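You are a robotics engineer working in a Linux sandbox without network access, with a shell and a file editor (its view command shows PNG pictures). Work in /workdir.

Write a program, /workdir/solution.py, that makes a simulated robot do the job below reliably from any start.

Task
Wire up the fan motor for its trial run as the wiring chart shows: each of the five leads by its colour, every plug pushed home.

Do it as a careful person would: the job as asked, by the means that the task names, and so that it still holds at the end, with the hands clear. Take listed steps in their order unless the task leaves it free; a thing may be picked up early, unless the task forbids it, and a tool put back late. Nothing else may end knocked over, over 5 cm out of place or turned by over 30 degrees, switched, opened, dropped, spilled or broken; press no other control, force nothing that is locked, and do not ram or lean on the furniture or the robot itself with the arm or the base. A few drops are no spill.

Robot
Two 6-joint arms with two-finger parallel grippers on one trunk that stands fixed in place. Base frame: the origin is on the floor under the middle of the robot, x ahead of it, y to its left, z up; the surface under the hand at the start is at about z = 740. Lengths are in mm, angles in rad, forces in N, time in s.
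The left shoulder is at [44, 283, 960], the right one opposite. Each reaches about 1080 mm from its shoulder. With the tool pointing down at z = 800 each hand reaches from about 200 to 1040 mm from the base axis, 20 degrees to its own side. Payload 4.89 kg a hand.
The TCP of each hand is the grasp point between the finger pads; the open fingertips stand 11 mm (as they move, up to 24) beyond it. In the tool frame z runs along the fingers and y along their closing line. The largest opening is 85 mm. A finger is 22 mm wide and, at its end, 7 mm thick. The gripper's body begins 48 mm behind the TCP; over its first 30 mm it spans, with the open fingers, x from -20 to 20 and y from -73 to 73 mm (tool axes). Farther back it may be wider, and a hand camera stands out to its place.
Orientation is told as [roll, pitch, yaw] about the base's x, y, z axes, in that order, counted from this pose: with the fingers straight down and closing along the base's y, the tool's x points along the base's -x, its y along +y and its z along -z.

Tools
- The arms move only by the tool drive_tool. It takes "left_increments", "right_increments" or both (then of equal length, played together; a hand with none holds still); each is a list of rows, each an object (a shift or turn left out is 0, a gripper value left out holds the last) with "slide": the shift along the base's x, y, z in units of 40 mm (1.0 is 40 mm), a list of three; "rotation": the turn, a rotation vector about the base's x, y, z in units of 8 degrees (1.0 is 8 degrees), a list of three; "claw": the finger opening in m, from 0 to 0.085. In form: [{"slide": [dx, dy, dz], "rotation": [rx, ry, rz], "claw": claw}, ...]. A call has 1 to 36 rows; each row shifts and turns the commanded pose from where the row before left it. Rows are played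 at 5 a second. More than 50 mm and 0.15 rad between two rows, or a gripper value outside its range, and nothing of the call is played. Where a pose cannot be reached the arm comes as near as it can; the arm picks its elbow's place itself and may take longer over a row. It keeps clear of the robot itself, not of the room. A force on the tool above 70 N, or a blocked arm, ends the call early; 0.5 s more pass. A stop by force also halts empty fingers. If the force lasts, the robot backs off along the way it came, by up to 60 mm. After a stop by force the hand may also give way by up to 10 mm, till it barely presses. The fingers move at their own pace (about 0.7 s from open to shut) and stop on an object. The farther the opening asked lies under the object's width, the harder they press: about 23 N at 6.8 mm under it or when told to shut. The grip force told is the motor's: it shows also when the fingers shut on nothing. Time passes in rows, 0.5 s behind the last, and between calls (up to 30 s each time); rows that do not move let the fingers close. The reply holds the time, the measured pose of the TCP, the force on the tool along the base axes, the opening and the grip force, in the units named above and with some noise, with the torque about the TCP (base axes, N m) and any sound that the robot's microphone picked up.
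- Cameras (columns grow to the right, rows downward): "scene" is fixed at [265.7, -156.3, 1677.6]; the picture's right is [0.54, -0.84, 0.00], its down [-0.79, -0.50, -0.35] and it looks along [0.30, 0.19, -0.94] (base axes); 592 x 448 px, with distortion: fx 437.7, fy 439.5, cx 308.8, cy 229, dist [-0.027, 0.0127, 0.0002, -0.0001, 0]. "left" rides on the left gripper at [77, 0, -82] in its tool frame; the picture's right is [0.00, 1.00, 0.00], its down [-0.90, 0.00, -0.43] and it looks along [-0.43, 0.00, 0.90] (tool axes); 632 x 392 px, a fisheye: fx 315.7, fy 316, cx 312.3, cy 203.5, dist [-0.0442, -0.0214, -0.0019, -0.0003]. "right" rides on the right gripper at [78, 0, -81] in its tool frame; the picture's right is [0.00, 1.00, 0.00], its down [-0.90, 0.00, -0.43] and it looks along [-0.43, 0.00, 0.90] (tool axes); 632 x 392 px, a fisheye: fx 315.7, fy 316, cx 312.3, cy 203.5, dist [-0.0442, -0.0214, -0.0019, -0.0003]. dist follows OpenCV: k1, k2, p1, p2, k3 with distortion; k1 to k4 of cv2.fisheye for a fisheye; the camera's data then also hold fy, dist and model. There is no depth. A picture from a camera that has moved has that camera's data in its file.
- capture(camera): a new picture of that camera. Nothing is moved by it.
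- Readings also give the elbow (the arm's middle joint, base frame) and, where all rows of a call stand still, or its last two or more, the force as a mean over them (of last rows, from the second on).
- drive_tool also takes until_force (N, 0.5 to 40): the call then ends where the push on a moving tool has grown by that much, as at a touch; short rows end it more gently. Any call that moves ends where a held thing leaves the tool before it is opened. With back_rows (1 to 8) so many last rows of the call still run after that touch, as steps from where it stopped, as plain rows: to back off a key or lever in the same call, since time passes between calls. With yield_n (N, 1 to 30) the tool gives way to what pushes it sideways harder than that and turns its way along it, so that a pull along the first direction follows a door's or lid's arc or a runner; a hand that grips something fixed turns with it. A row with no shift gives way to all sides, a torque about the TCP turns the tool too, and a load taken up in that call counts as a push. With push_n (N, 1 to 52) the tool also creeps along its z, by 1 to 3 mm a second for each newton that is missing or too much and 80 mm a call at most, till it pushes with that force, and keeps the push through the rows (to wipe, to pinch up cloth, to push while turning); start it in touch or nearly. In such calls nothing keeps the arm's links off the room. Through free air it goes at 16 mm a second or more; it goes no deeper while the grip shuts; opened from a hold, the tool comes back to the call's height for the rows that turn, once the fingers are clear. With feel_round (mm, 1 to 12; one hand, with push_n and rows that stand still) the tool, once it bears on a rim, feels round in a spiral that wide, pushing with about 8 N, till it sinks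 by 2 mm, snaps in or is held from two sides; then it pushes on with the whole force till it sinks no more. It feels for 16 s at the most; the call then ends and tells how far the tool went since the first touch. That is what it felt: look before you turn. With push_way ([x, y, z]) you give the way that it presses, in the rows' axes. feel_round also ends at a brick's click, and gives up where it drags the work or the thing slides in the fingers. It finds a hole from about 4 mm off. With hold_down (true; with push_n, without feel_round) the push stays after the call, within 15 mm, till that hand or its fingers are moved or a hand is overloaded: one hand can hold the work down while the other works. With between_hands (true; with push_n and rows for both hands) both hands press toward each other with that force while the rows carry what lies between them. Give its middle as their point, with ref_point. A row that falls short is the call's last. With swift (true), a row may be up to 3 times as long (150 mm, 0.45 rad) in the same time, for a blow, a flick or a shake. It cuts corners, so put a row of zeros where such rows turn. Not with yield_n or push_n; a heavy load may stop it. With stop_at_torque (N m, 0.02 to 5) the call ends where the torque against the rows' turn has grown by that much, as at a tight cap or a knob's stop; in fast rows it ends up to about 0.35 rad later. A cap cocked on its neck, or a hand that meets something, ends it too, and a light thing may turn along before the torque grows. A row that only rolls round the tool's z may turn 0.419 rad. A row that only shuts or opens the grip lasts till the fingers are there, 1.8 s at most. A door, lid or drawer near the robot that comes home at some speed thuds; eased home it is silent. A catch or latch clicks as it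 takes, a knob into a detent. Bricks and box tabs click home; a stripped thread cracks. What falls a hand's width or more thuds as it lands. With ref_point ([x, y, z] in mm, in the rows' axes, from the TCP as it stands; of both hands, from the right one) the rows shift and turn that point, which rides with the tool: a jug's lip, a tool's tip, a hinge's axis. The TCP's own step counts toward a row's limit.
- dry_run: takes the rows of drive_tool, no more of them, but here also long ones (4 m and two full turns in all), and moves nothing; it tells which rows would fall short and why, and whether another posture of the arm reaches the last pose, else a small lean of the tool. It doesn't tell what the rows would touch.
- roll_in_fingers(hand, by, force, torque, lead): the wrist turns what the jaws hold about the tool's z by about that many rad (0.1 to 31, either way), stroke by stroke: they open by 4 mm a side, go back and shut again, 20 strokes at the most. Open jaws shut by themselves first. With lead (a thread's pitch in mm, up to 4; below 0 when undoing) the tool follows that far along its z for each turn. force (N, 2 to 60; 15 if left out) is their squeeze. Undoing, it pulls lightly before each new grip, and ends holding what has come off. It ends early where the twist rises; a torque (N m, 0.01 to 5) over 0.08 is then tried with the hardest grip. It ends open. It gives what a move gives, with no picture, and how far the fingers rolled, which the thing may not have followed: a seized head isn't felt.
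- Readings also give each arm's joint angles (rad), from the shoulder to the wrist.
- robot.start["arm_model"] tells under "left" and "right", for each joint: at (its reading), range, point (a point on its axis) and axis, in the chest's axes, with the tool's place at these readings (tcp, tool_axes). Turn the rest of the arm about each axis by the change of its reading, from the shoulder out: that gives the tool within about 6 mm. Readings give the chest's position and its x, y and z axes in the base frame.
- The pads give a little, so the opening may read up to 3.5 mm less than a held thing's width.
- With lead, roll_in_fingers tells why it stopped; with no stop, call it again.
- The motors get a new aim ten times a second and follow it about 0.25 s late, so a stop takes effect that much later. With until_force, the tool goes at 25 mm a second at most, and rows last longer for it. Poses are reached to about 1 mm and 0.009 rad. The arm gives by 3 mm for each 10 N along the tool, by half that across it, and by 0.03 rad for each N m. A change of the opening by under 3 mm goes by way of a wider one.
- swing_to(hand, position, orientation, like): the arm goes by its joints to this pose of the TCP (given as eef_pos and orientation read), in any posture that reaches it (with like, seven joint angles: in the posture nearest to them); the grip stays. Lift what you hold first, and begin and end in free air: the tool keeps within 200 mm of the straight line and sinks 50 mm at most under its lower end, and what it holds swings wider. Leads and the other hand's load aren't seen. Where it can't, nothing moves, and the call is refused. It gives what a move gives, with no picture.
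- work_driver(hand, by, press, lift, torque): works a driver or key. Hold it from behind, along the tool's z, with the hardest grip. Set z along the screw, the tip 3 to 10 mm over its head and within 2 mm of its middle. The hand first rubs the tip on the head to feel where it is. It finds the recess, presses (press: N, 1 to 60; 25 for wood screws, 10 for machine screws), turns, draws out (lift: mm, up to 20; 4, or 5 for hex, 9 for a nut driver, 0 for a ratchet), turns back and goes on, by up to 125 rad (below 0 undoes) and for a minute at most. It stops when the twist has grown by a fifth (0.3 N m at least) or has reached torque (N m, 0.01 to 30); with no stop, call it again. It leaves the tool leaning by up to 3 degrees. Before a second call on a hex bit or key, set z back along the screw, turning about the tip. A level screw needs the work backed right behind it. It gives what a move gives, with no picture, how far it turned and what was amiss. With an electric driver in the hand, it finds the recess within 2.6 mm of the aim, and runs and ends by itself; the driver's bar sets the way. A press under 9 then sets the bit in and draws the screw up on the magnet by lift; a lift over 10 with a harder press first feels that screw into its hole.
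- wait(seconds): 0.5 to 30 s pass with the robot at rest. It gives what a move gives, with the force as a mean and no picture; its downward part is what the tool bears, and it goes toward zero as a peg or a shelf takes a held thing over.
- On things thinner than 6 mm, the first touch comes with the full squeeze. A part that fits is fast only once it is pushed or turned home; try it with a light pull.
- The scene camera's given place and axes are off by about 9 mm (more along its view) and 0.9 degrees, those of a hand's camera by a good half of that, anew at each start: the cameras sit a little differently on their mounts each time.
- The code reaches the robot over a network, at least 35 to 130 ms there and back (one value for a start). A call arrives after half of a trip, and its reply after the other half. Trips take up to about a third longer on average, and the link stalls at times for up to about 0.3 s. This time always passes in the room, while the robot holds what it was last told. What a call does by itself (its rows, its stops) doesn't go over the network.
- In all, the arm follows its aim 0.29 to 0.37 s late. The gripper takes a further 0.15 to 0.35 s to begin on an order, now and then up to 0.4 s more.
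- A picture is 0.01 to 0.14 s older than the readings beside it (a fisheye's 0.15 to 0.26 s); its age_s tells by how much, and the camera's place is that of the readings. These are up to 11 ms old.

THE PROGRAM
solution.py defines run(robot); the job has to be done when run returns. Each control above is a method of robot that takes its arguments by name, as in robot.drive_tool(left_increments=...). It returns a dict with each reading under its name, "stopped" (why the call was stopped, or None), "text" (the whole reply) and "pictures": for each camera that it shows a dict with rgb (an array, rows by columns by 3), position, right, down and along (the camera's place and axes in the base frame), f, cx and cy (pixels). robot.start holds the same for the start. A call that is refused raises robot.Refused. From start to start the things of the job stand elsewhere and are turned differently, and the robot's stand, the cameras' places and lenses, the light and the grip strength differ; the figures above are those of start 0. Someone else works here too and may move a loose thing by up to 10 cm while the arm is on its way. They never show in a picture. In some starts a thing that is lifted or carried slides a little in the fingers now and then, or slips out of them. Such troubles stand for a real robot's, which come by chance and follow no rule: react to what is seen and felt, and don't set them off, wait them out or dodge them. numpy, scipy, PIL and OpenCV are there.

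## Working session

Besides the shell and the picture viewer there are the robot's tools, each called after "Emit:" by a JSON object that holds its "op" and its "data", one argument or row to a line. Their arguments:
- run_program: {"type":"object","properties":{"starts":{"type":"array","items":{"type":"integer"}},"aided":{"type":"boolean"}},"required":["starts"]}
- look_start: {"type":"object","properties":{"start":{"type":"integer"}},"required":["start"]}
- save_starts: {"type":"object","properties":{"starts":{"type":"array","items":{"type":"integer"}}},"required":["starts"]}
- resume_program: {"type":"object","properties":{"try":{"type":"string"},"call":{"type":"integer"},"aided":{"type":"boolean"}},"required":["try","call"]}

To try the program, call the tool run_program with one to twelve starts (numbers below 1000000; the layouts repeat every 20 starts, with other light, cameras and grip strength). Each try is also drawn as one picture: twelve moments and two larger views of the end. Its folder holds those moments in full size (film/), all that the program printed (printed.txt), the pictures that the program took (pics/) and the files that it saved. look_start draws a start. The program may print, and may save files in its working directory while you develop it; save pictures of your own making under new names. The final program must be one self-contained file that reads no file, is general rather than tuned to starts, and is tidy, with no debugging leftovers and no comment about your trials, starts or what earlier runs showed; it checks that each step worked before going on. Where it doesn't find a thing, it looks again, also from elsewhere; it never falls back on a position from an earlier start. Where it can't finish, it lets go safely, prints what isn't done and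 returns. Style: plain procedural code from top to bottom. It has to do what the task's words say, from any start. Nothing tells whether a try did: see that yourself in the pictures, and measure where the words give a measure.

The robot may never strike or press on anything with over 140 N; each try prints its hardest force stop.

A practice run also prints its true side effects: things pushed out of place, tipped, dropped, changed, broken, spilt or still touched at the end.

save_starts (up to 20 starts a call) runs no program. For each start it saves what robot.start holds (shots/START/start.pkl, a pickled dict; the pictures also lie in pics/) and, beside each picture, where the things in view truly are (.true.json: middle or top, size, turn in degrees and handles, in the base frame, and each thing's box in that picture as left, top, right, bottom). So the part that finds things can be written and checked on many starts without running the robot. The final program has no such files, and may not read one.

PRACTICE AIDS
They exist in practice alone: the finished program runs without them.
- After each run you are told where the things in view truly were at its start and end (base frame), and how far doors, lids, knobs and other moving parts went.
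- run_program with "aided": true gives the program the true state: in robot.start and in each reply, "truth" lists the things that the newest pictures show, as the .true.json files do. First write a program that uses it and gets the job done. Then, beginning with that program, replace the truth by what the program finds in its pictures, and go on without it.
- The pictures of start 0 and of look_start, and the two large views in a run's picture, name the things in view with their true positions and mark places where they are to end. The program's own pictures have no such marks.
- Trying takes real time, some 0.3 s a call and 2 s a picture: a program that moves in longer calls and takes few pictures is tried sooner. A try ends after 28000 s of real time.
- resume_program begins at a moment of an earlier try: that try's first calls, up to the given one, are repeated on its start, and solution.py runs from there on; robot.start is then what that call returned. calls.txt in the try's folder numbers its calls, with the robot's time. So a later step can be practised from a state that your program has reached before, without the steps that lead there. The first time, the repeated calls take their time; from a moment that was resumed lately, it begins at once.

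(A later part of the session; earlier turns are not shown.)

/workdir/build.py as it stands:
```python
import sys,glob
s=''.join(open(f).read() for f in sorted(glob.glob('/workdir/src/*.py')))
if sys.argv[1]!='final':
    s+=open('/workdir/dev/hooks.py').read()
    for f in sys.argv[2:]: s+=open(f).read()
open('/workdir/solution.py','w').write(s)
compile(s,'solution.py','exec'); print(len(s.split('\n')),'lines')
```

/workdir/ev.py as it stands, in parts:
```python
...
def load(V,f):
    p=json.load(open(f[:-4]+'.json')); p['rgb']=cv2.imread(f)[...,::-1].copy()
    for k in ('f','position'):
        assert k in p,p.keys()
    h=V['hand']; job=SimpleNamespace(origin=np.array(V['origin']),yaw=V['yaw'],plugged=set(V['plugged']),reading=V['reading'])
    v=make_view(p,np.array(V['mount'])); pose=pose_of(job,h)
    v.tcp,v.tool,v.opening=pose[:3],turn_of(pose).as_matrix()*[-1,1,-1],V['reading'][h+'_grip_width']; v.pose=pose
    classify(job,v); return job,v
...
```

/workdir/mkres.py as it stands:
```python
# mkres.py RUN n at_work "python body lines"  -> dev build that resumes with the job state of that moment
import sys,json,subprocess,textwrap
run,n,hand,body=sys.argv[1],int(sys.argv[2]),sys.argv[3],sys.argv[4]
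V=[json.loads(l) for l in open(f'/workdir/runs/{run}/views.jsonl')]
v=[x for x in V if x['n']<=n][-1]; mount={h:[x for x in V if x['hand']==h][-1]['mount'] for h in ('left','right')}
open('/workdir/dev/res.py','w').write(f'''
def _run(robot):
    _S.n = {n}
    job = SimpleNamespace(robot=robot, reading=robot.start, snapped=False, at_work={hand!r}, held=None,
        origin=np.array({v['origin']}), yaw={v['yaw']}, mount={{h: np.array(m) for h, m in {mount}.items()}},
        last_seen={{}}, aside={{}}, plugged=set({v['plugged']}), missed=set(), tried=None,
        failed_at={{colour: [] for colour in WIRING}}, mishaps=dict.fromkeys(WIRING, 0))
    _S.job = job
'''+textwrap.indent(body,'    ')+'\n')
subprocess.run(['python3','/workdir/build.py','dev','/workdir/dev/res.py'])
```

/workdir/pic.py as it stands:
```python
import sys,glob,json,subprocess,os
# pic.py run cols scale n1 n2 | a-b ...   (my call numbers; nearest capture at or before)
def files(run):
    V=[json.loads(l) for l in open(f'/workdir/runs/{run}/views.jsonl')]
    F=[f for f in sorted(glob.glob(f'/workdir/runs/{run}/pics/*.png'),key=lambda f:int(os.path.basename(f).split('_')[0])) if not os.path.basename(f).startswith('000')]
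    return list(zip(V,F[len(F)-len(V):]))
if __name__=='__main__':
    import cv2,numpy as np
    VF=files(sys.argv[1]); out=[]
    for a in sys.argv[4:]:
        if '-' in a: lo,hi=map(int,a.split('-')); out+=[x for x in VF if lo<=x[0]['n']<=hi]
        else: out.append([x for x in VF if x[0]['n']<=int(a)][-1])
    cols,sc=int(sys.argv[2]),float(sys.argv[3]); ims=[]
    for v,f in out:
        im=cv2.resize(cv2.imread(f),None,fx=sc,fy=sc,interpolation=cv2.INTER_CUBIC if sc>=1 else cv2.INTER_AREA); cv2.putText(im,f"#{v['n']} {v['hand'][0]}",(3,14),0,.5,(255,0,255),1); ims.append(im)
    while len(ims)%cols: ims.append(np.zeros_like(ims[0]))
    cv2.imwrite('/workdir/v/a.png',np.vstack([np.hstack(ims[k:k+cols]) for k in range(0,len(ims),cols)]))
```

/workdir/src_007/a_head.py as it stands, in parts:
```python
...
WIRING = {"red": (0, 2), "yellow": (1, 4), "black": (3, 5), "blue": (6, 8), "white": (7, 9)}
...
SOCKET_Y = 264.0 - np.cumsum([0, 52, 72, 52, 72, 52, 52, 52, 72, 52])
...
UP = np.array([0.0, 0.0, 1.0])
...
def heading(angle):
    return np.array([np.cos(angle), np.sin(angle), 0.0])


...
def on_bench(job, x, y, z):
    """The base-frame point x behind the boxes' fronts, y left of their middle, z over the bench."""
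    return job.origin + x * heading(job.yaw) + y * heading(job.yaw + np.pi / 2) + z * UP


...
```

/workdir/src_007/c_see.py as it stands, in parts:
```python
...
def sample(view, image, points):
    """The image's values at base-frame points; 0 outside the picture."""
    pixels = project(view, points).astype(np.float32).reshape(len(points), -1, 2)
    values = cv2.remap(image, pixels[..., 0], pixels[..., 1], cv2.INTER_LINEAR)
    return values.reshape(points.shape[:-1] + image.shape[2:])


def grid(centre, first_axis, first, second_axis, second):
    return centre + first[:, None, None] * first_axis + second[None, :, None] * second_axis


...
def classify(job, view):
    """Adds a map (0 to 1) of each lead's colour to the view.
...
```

Emit:
{"op": "resume_program", "data": {
  "try": "011_start6",
  "call": 177,
  "aided": true
}}

```text
start 6: the program ran to its end; ended at 358 s after 88 calls; force stops 0; side effects: tr blue lead a is still touched; picture: runs/012_start6/film.png
truly, at the start (base frame, mm): red lead middle [493.0, 78.0, 744.0]; red plug middle [582.0, 146.0, 746.0], turned -66.0 degrees; red plug middle [602.0, 93.0, 747.0], turned -67.0 degrees; yellow lead middle [542.0, -108.0, 743.0]; yellow plug middle [645.0, -65.0, 746.0], turned -82.0 degrees; yellow plug middle [652.0, -121.0, 746.0], turned -82.0 degrees; black lead middle [467.0, 222.0, 743.0]; black plug middle [558.0, 285.0, 746.0], turned -70.0 degrees; black plug middle [577.0, 232.0, 746.0], turned -70.0 degrees; blue lead middle [510.0, -228.0, 743.0]; blue plug middle [618.0, -199.0, 746.0], turned -89.0 degrees; blue plug middle [618.0, -255.0, 746.0], turned -89.0 degrees; white lead middle [531.0, 18.0, 744.0]; white plug middle [641.0, 33.0, 746.0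], turned -96.0 degrees; white plug middle [635.0, -20.0, 746.0], turned -98.0 degrees; short fan blade middle [620.0, 431.0, 748.0], turned 0.0 degrees
truly, at the end (base frame, mm): red lead middle [305.0, 355.0, 745.0]; red plug middle [319.0, 519.0, 746.0], turned -7.0 degrees; red plug middle [424.0, 245.0, 750.0], turned -128.0 degrees; yellow lead middle [305.0, -334.0, 743.0]; yellow plug middle [424.0, -232.0, 747.0], turned -49.0 degrees; black lead middle [466.0, 221.0, 743.0]; black plug middle [557.0, 285.0, 746.0], turned -70.0 degrees; black plug middle [577.0, 232.0, 746.0], turned -70.0 degrees; blue lead middle [604.0, -150.0, 763.0]; blue plug middle [741.0, -205.0, 848.0], turned -90.0 degrees; blue plug middle [433.0, -174.0, 746.0], turned 104.0 degrees; white lead middle [563.0, 74.0, 743.0]; white plug middle [654.0, 28.0, 746.0], turned -138.0 degrees; white plug middle [636.0, -16.0, 746.0], turned -129.0 degrees; wound stator middle [550.0, -445.0, 811.0], turned -90.0 degrees; rotor ring middle [700.0, -525.0, 753.0], turned -90.0 degrees
sim 358.0 real 213 calls 176
```

```bash
cd /workdir && grep -E "##|T held|until_force|MISHAP|Error" runs/012_start6/log.txt | sed 's/  */ /g; s/stopped in row.*/STOP/' | cut -c1-130 | awk '/## [a-z]/{printf "\n%s", $0; next} {printf " | %s", $0}'
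```

```text
## after grip low | T held [ 3.5 0.3 -9.3] -90.0 122
 ## hang |  T held [ 3.3 -0.5 -9.3] -90.0 125
 ## hang |  T held [ 2. -1.3 -9.3] -111.0 124
 ## lay |  T held [ 2.3 -0.6 -9.5] -111.0 124
 ## lay |  T held [ 3. -0.9 -10. ] -111.0 125
 ## lay |  T held [ 2.3 -0.3 -9.4] -111.0 131
 ## lay |  T held [ 2. -0.6 -9.8] -99.0 129
 ## lay |  T held [ 2.4 0.4 -10.3] -90.0 129
## tip pressed [0.2 0.7 0.9]
## pitched | T held [ 2.4 0. -10.7] -90.0 129 | . #121 r16 p=[ 19.4 -213.3 111.5] yaw=0.01 F=[-0.6, -0.5, 2.5] w=12.8 {'until_force': 12} STOP
## levelled 12 | T held [ 2.3 -0.3 -10.7] -89.0 129
## lifted | T held [ 2.3 -0.3 -10.7] -89.0 129
## tip pressed [ 0.1 -0.3 0.4]
## pitched | T held [ 2.6 0.2 -10.5] -89.0 129 | . #133 r16 p=[ 18.5 -211.2 111.6] yaw=-0.00 F=[0.7, -0.7, -0.9] w=12.8 {'until_force': 8} STOP
## levelled 8 | T held [ 2.2 0.5 -10.8] -90.0 129
## lifted | T held [ 2.4 0.2 -10.4] -90.0 129
## tip pressed [ 0.3 -0.5 0.3]
## pitched | T held [ 2.5 -0.3 -10.8] -90.0 129 | . #146 r16 p=[ 16.2 -211.7 110.1] yaw=-0.00 F=[-1.5, 0.5, 0.2] w=12.8 {'until_force': 12} STOP
## levelled 12 | T held [ 2.2 0. -10.4] -90.0 128
## lifted | T held [ 2.4 0.2 -10.4] -90.0 129
## tip pressed [0.1 0. 0. ]
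## pitched | T held [ 2.7 -0.5 -10.7] -90.0 129 | . #158 r16 p=[ 17.5 -212.6 110.7] yaw=-0.00 F=[-1.0, 0.1, 1.7] w=12.8 {'until_force': 12} STOP
## levelled 12 | T held [ 2.9 -0.1 -11. ] -90.0 127
## lifted | T held [ 2.9 -0.5 -10.9] -90.0 127
## tip pressed [-0.6 0.2 0.2]
## pitched | T held [ 3.2 0.3 -10.9] -90.0 127 | . #171 r16 p=[ 17.3 -212.1 110.9] yaw=-0.00 F=[-2.1, 0.3, 1.5] w=12.8 {'until_force': 18} STOP
## levelled 18 | T held [ 3.2 0.4 -11.2] -90.0 127
## lifted | T held [ 2.4 -0.1 -11.3] -90.0 127
```

```bash
cd /workdir && sed -i "s/mount={h:\[x for x in V if x\['hand'\]==h\]\[-1\]\['mount'\] for h in ('left','right')}/mount={h:([[0.0]*6]+[x['mount'] for x in V if x['hand']==h])[-1] for h in ('left','right')}/" mkres.py && tail -4 runs/011_start6/calls.txt && python3 mkres.py 011_start6 177 right '
h = "right"
def T(s):
    _log("##", s); look(job, h)
job.held = SimpleNamespace(hand=h, colour="blue", taken_at=pose_of(job, h))
y = SOCKET_Y[8]; a = heading(job.yaw)
T("resumed")
move(job, h, bench_pose(job, 0, y, 130), within=1.5); T("start")
for k in range(9):
    shift(job, h, 3.5 * a - 3.5 * UP, step=2); _log("## step", from_bench(job, pose_of(job, h)[:3]), force_on(job, h), job.reading["right_moment"]); T("")
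    if np.linalg.norm(force_on(job, h)) > 25: break
shift(job, h, 15 * UP); T("lifted")
for depth, force in ((10, 14), (18, 14), (26, 20)):
    move(job, h, shifted(pose_of(job, h), 10 * UP), bench_pose(job, -29, y, 125), bench_pose(job, -29, y, 99), within=1.5)
    shift(job, h, -depth * UP, step=3); _log("## tip pressed", force_on(job, h))
    move(job, h, bench_pose(job, -29, y, 130)); T("pitched")
    move(job, h, bench_pose(job, 0, y, 130))
    shift(job, h, 38 * a - 38 * UP, step=2.5, until_force=force); T(f"levelled {force}")
    shift(job, h, 10 * UP); T("lifted")
'
```

```text
174 255.5 s capture
175 257.1 s drive_tool
176 258.0 s drive_tool
177 258.1 s capture
1098 lines
```

Emit:
{"op": "resume_program", "data": {
  "try": "011_start6",
  "call": 177,
  "aided": true
}}

```text
start 6: the program ran to its end; ended at 336 s after 73 calls; force stops 0; side effects: tr blue lead a is still touched; picture: runs/013_start6/film.png
truly, at the start (base frame, mm): red lead middle [493.0, 78.0, 744.0]; red plug middle [582.0, 146.0, 746.0], turned -66.0 degrees; red plug middle [602.0, 93.0, 747.0], turned -67.0 degrees; yellow lead middle [542.0, -108.0, 743.0]; yellow plug middle [645.0, -65.0, 746.0], turned -82.0 degrees; yellow plug middle [652.0, -121.0, 746.0], turned -82.0 degrees; black lead middle [467.0, 222.0, 743.0]; black plug middle [558.0, 285.0, 746.0], turned -70.0 degrees; black plug middle [577.0, 232.0, 746.0], turned -70.0 degrees; blue lead middle [510.0, -228.0, 743.0]; blue plug middle [618.0, -199.0, 746.0], turned -89.0 degrees; blue plug middle [618.0, -255.0, 746.0], turned -89.0 degrees; white lead middle [531.0, 18.0, 744.0]; white plug middle [641.0, 33.0, 746.0], turned -96.0 degrees; white plug middle [635.0, -20.0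, 746.0], turned -98.0 degrees; short fan blade middle [620.0, 431.0, 748.0], turned 0.0 degrees
truly, at the end (base frame, mm): red lead middle [305.0, 355.0, 745.0]; red plug middle [319.0, 519.0, 746.0], turned -7.0 degrees; red plug middle [424.0, 245.0, 750.0], turned -128.0 degrees; yellow lead middle [305.0, -334.0, 743.0]; yellow plug middle [424.0, -232.0, 747.0], turned -49.0 degrees; black lead middle [466.0, 221.0, 743.0]; black plug middle [557.0, 285.0, 746.0], turned -70.0 degrees; black plug middle [577.0, 232.0, 746.0], turned -70.0 degrees; blue lead middle [600.0, -161.0, 767.0]; blue plug middle [755.0, -205.0, 846.0], turned -90.0 degrees; blue plug middle [426.0, -189.0, 747.0], turned 106.0 degrees; white lead middle [563.0, 74.0, 743.0]; white plug middle [654.0, 28.0, 746.0], turned -138.0 degrees; white plug middle [636.0, -16.0, 746.0], turned -129.0 degrees; wound stator middle [550.0, -445.0, 811.0], turned -90.0 degrees; wiring chart middle [888.0, 99.0, 873.0], turned -90.0 degrees
sim 336.0 real 178 calls 250
```

```bash
cd /workdir && grep -E "##|T held|until_force|MISHAP|Error" runs/013_start6/log.txt | sed 's/  */ /g; s/stopped in row.*/STOP/' | cut -c1-130 | awk '/## [a-z]/{printf "\n%s", $0; next} {printf " | %s", $0}'
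```

```text
## resumed | T held [ 3.3 0.2 -9.3] -90.0 122
## start | T held [ 3.1 -0.1 -9.5] -90.0 122
## step [ 3.5 -212.6 126.6] [ 0.1 0.2 -0.5] [-0.02, 0.01, -0.02] | ##  | T held [ 3.1 -0.2 -9.9] -90.0 122
## step [ 7.6 -212.4 124.1] [-0.6 0.6 -0.7] [0.0, 0.0, 0.0] | ##  | T held [ 3. -0.3 -9.3] -90.0 122
## step [ 10.2 -212.3 119.9] [ 0.2 0.1 -0.1] [0.02, 0.02, 0.0] | ##  | T held [ 3.4 0.6 -10.1] -90.0 122
## step [ 14.2 -212.6 115.8] [ 0.5 -0.4 -0.1] [0.03, 0.02, 0.01] | ##  | T held [ 3.4 -0.1 -10.1] -90.0 122
## step [ 18.1 -212.3 111.8] [-0.6 -0.2 -0.3] [-0.01, -0.01, 0.01] | ##  | T held [ 3.5 -0.5 -10. ] -90.0 122
## step [ 21.8 -212.2 108.9] [ 1. 0.4 -1. ] [-0.01, 0.02, 0.0] | ##  | T held [ 2.8 -0.5 -10.1] -90.0 122
## step [ 23.7 -211.9 107.8] [-5. -1. 6.4] [-0.05, 0.26, 0.0] | ##  | T held [ 3.6 0.2 -10. ] -90.0 121
## step [ 27.1 -211.6 107.5] [-7.9 -0.8 14.5] [0.0, 0.52, 0.0] | ##  | T held [ 3. -0.1 -9.7] -90.0 121
## step [ 30.3 -211.9 107.3] [-9.9 0.4 21.1] [0.01, 0.81, 0.02] | ##  | T held [ 2.9 0.1 -9.5] -90.0 121
## lifted | T held [ 3.2 0.1 -9.7] -90.0 121
## tip pressed [-0.4 0.4 -0.6]
## pitched | T held [ 2.8 -0.3 -9.6] -90.0 121 | . #220 r23 p=[ 28.6 -211.8 108.1] yaw=0.00 F=[1.5, 0.2, 3.0] w=12.9 {'until_force': 14} STOP
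## levelled 14 | T held [ 3.2 0.2 -9.3] -90.0 122
## lifted | T held [ 3.2 0.6 -9.9] -90.0 122
## tip pressed [-0.7 0.1 -1. ]
## pitched | T held [ 3.6 -0.1 -10. ] -90.0 121 | . #232 r23 p=[ 25.2 -211.3 108.1] yaw=0.00 F=[0.6, 0.9, 2.0] w=12.9 {'until_force': 14} STOP
## levelled 14 | T held [ 2.9 -0.4 -10.3] -90.0 121
## lifted | T held [ 3.3 -0.1 -9.6] -90.0 121
## tip pressed [ 0.5 0.3 -0.1]
## pitched | T held [ 3.4 0.1 -10.2] -90.0 121 | . #245 r23 p=[ 31.1 -211.5 107.8] yaw=0.00 F=[1.1, 0.2, 3.3] w=12.9 {'until_force': 20} STOP
## levelled 20 | T held [ 3.5 -0.1 -9.9] -90.0 121
## lifted | T held [ 3.4 0. -9.7] -90.0 121
```

```bash
cd /workdir
python3 mkres.py 009_start6 88 right '
h = "left"
def T(s):
    _log("##", s, from_bench(job, pose_of(job, h)[:3]), force_on(job, h), job.reading["left_grip_width"], job.reading["left_finger_force"]); look(job, h)
job.last_seen["red"] = [np.array([-300, 245, 0])]
plug = min((p for p in look_down(job, h, -300, 245, 290) if p.colour == "red"), key=lambda p: p.place[1])
plug, yaw = look_closely(job, h, plug, plug.yaw)
for under in (0.6, 1.2):
    pose = grip_pose(plug, yaw, FINGERTIP + 4.6)
    move(job, h, shifted(pose, 17 * UP), pose, step=10, within=1.0, opening=AJAR, until_force=10)
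    set_fingers(job, h, 0)
    job.held = SimpleNamespace(hand=h, colour="red", taken_at=pose_of(job, h)); T("gripped")
    set_fingers(job, h, job.reading["left_grip_width"] - under); T("weak")
    shift(job, h, -3.5 * UP, step=1.5); T("pressed")
    shift(job, h, -1.5 * UP, step=1.5); T("pressed more")
    set_fingers(job, h, 0); T("firm")
    shift(job, h, 20 * UP); T("lifted")
    shift(job, h, -17 * UP); job.held = None; set_fingers(job, h, AJAR)
    plug, yaw = look_closely(job, h, plug, yaw)
'
cat > t8.py <<'E'
exec(open('ev.py').read().split("if __name__")[0])
import pickle,os
from multiprocessing import Pool
COL={s:c for c in WIRING for s in WIRING[c]}
def one(run):
    out=[]
    for V,f in files(run):
        h=V['hand']; p=np.array(V['reading'][h+'_eef_pos'])-V['origin']; s=int(np.abs(SOCKET_Y-p[1]).argmin())
        chk=abs(p[2]-125)<4 and abs(p[0]+20)<4 and abs(SOCKET_Y[s]-p[1])<5; inh=abs(p[2]-61)<4 and abs(p[0]+45)<2 and V['reading'][h+'_grip_width']<15
        if not(chk or inh): continue
        job,view=load(V,f)[:2]
        if not hasattr(view,'colours'): classify(job,view)
        T=[t for t in V['truth'] if t['name']==COL[s]+' plug' and abs(t['centre'][1]-V['origin'][1]-SOCKET_Y[s])<8 and t['centre'][2]>765]
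        if not T: continue
        exp=on_bench(job,-30,SOCKET_Y[s],42) if chk else view.tcp-13*heading(job.yaw)-(p[2]-42)*UP
        pts=grid(exp-5.2*UP,heading(job.yaw),np.arange(-26.0,22,.25),heading(job.yaw+np.pi/2),np.arange(-11.0,11.1,.25))
        out.append((run,V['n'],chk,COL[s],T[0]['centre'][0]-19-exp[0],T[0]['tilt'],sample(view,view.colours[COL[s]],pts)))
    return out
with Pool(8) as P: R=sum(P.map(one,[os.path.basename(d) for d in sorted(glob.glob('runs/00[79]_*'))]),[])
pickle.dump(R,open('v/sh.pkl','wb')); print(len(R))
E
sed -n 12,24p ev.py | cut -c1-220; nproc; time python3 t8.py
```

```text
1098 lines
    for k in ('f','position'):
        assert k in p,p.keys()
    h=V['hand']; job=SimpleNamespace(origin=np.array(V['origin']),yaw=V['yaw'],plugged=set(V['plugged']),reading=V['reading'])
    v=make_view(p,np.array(V['mount'])); pose=pose_of(job,h)
    v.tcp,v.tool,v.opening=pose[:3],turn_of(pose).as_matrix()*[-1,1,-1],V['reading'][h+'_grip_width']; v.pose=pose
    classify(job,v); return job,v
def get(run,n): return load(*[x for x in files(run) if x[0]['n']<=n][-1])
def show(items,cols=2):
    ims=[]
    for run,n in items:
        job,v=get(run,n); ims.append(np.hstack([v.picture['rgb'],paint(v)]))
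        print(run,n,[(p.colour,from_bench(job,p.place).round()[:2].tolist(),round(float(p.score),2),p.room) for p in find_plugs(job,v)] if 0 else '')
    cv2.imwrite('/workdir/v/a.png',cv2.resize(np.vstack(ims)[...,::-1],None,fx=1.3,fy=1.3,interpolation=cv2.INTER_NEAREST))
2
650
real	0m36.278s
user	1m3.801s
sys	0m3.992s
```

```bash
cd /workdir && ls && cat src/a_head.py && cat src/b_move.py
```

```text
__pycache__
ba.py
build.py
cam.py
dev
devlib.py
ev.py
held.py
ins.py
ins2.py
lg
mkres.py
mont.py
pic.py
pics
runs
shots
sm
sock.py
solution.py
src
src_007
start0
t1.py
t2.py
t3.py
t4.py
t5.py
t6.py
t7.py
t8.py
v
"""Wire up the fan motor: plug the five leads into the sockets that the wiring chart gives them.

Each lead is taken by one plug and lifted clear of the others. Its far end is laid on the empty
part of the bench and the held plug is pushed home; then the far plug is fetched and pushed home.
Lengths are in mm, angles in rad, forces in N. A pose is [x, y, z, roll, pitch, yaw] of a TCP.
"""
import itertools
from types import SimpleNamespace

import cv2
import numpy as np
from scipy import ndimage
from scipy.optimize import least_squares
from scipy.spatial.transform import Rotation

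# The sockets from left to right, and the chart's leads between them.
SOCKETS = ["regulator IN", "regulator OUT", "supply LIVE", "supply NEUT", "motor LIVE",
           "motor NEUT", "motor RUN", "motor START", "capacitor A", "capacitor B"]
WIRING = {"red": (0, 2), "yellow": (1, 4), "black": (3, 5), "blue": (6, 8), "white": (7, 9)}

# Sizes of the terminal boxes and the leads.
SOCKET_Y = 264.0 - np.cumsum([0, 52, 72, 52, 72, 52, 52, 52, 72, 52])
SOCKET_Z = 42.0
BENCH_Z = 740.0
PLUG_RADIUS, PLUG_BODY, PIN = 6.5, 30.0, 18.0
TETHER = 375.0          # how far a held plug may get from the socket that holds its other end
HANG_HEIGHT = 450.0     # a lead held by one plug at this height hangs clear of the bench,
HANG_BACK = 75.0        # with its other plug this far behind the hand

# The hands.
SIDE = {"left": 1, "right": -1}
FINGERTIP = 24.0        # below the TCP, with the fingers nearly shut
OPEN, AJAR = 85.0, 24.0
GRIP_DEPTH = 17.0       # from the front of a plug's body back to the TCP
HOVER = 115.0           # the TCP's height over the bench for a close look
WRIST_TURN = 2.97
UP = np.array([0.0, 0.0, 1.0])


class Mishap(Exception):
    """A step did not work; the hand lets go and the job goes on from a new look."""


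def heading(angle):
    return np.array([np.cos(angle), np.sin(angle), 0.0])


def wrap(angle):
    return (angle + np.pi) % (2 * np.pi) - np.pi


def ramp(value, low, high):
    return np.clip((value - low) / (high - low), 0.0, 1.0)


def on_bench(job, x, y, z):
    """The base-frame point x behind the boxes' fronts, y left of their middle, z over the bench."""
    return job.origin + x * heading(job.yaw) + y * heading(job.yaw + np.pi / 2) + z * UP


def from_bench(job, point):
    """The reverse of on_bench."""
    axes = np.array([heading(job.yaw), heading(job.yaw + np.pi / 2), UP])
    return (point - job.origin) @ axes.T


def bench_pose(job, x, y, z, roll=0.0, pitch=0.0, yaw=0.0):
    return np.r_[on_bench(job, x, y, z), roll, pitch, job.yaw + yaw]


def socket_place(job, socket):
    return on_bench(job, 0.0, SOCKET_Y[socket], SOCKET_Z)


# ---------------------------------------------------------------- moving

def shifted(pose, shift):
    return pose + np.r_[shift, 0.0, 0.0, 0.0]


def turn_of(pose):
    return Rotation.from_euler("xyz", pose[3:])


def pose_of(job, hand):
    """The hand's measured pose, with the yaw counted the way its wrist is wound."""
    pose = np.r_[job.reading[hand + "_eef_pos"], job.reading[hand + "_orientation"]]
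    joints = job.reading[hand + "_joint angles"]
    wound = SIDE[hand] * (joints[6] - joints[0])
    pose[5] = wound + wrap(pose[5] - wound)
    return pose


def force_on(job, hand):
    return np.array(job.reading[hand + "_contact_force"])


def holds_plug(job, hand):
    return (job.reading[hand + "_finger_force"] > 5
            and abs(job.reading[hand + "_grip_width"] - 2 * PLUG_RADIUS) < 2.5)


def arm_base(hand):
    return np.array([60.0, 420.0 * SIDE[hand]])


def reach_at(z):
    """How far from its base an arm gets at this height, with the fingers pointing down."""
    return np.hypot(np.sqrt(800.0 ** 2 - (z - 718.0) ** 2) + 100.0, 133.0)


def reaches(hand, place):
    return 250 < np.linalg.norm(place[:2] - arm_base(hand)) < reach_at(place[2] + HOVER)


def drawn_in(hand, pose):
    """The pose, drawn toward the arm's base as far as it lies out of reach."""
    out = pose[:2] - arm_base(hand)
    scale = min(1.0, reach_at(pose[2]) / np.linalg.norm(out))
    return np.r_[arm_base(hand) + scale * out, pose[2:]]


def wrist_allows(hand, place, yaw):
    out = place[:2] - arm_base(hand)
    arm = np.arctan2(out[1], out[0]) + SIDE[hand] * np.arcsin(min(1, 133 / np.linalg.norm(out)))
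    return abs(yaw - arm) < WRIST_TURN


def path_through(poses, step):
    """The poses, with enough others between them that each step fits into one row."""
    path = [poses[0]]
    for goal in poses[1:]:
        change = goal - path[-1]
        count = max(np.linalg.norm(change[:3]) / step, np.linalg.norm(change[3:]) / 0.14, 1)
        path += list(np.linspace(path[-1], goal, int(np.ceil(count)) + 1)[1:])
    return path


def rows_along(path):
    return [{"slide": ((end - start)[:3] / 40).tolist(),
             "rotation": ((turn_of(end) * turn_of(start).inv()).as_rotvec(degrees=True) / 8).tolist()}
            for start, end in zip(path, path[1:])]


def still(count):
    return [{"slide": [0.0, 0.0, 0.0]} for _ in range(count)]


def drive(job, hand, rows, **options):
    """Plays the rows; gives the reason if they were stopped."""
    for first in range(0, len(rows), 36):
        try:
            job.reading = job.robot.drive_tool(**{hand + "_increments": rows[first:first + 36]},
                                               **options)
        except job.robot.Refused as refusal:
            raise Mishap(f"the {hand} arm refused a move: {refusal}")
        job.snapped |= "heard: snap" in job.reading["text"]
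        if job.reading["stopped"]:
            return job.reading["stopped"]
    return None


def move(job, hand, *poses, step=45.0, opening=None, within=6.0, **options):
    """Takes the TCP through the poses, and corrects until it is that near to the last one."""
    path = path_through([pose_of(job, hand), *poses], step)
    for _ in range(5):
        rows = rows_along(path) + still(1)
        if opening is not None:
            rows[0]["claw"] = opening / 1000
        stopped = drive(job, hand, rows, **options)
        now = pose_of(job, hand)
        if job.held and not holds_plug(job, hand):
            raise Mishap(f"the {job.held.colour} plug slipped out of the fingers")
        if "force" in (stopped or "") or np.linalg.norm(force_on(job, hand)) > 15:
            raise Mishap(f"the {hand} hand met something")
        misses = np.linalg.norm((np.array(path) - now) * [1, 1, 1, 80, 80, 80], axis=1)
        if misses[-1] < within:
            return
        rest = path[min(misses.argmin() + 1, len(path) - 1):] if stopped else path[-1:]
        path = path_through([now, *rest], step)
    if misses[-1] > max(4.0, within):
        raise Mishap(f"the {hand} hand did not get to its place")


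def shift(job, hand, by, step=4.0, **options):
    """Shifts the TCP's aim without correcting it; gives the reason if it was stopped."""
    now = pose_of(job, hand)
    return drive(job, hand, rows_along(path_through([now, shifted(now, by)], step)) + still(1),
                 **options)


def set_fingers(job, hand, opening):
    drive(job, hand, [{"claw": opening / 1000}] + still(2))


def travel(job, hand, pose, **options):
    """Takes an empty hand to a pose over the things on the bench, the other one out of its way."""
    if job.at_work not in (None, hand):
        park(job, job.at_work)
    job.at_work = hand
    now = pose_of(job, hand)
    rise = job.origin[2] + HOVER - now[2]
    move(job, hand, *([shifted(now, rise * UP)] if rise > 8 else []), pose, **options)


def park(job, hand):
    now = pose_of(job, hand)
    above = drawn_in(hand, shifted(now, max(0.0, BENCH_Z + 230 - now[2]) * UP))
    move(job, hand, above, np.array([450.0, 420.0 * SIDE[hand], 1050.0, 0, 0, 0]), within=15)
    job.at_work = None
```

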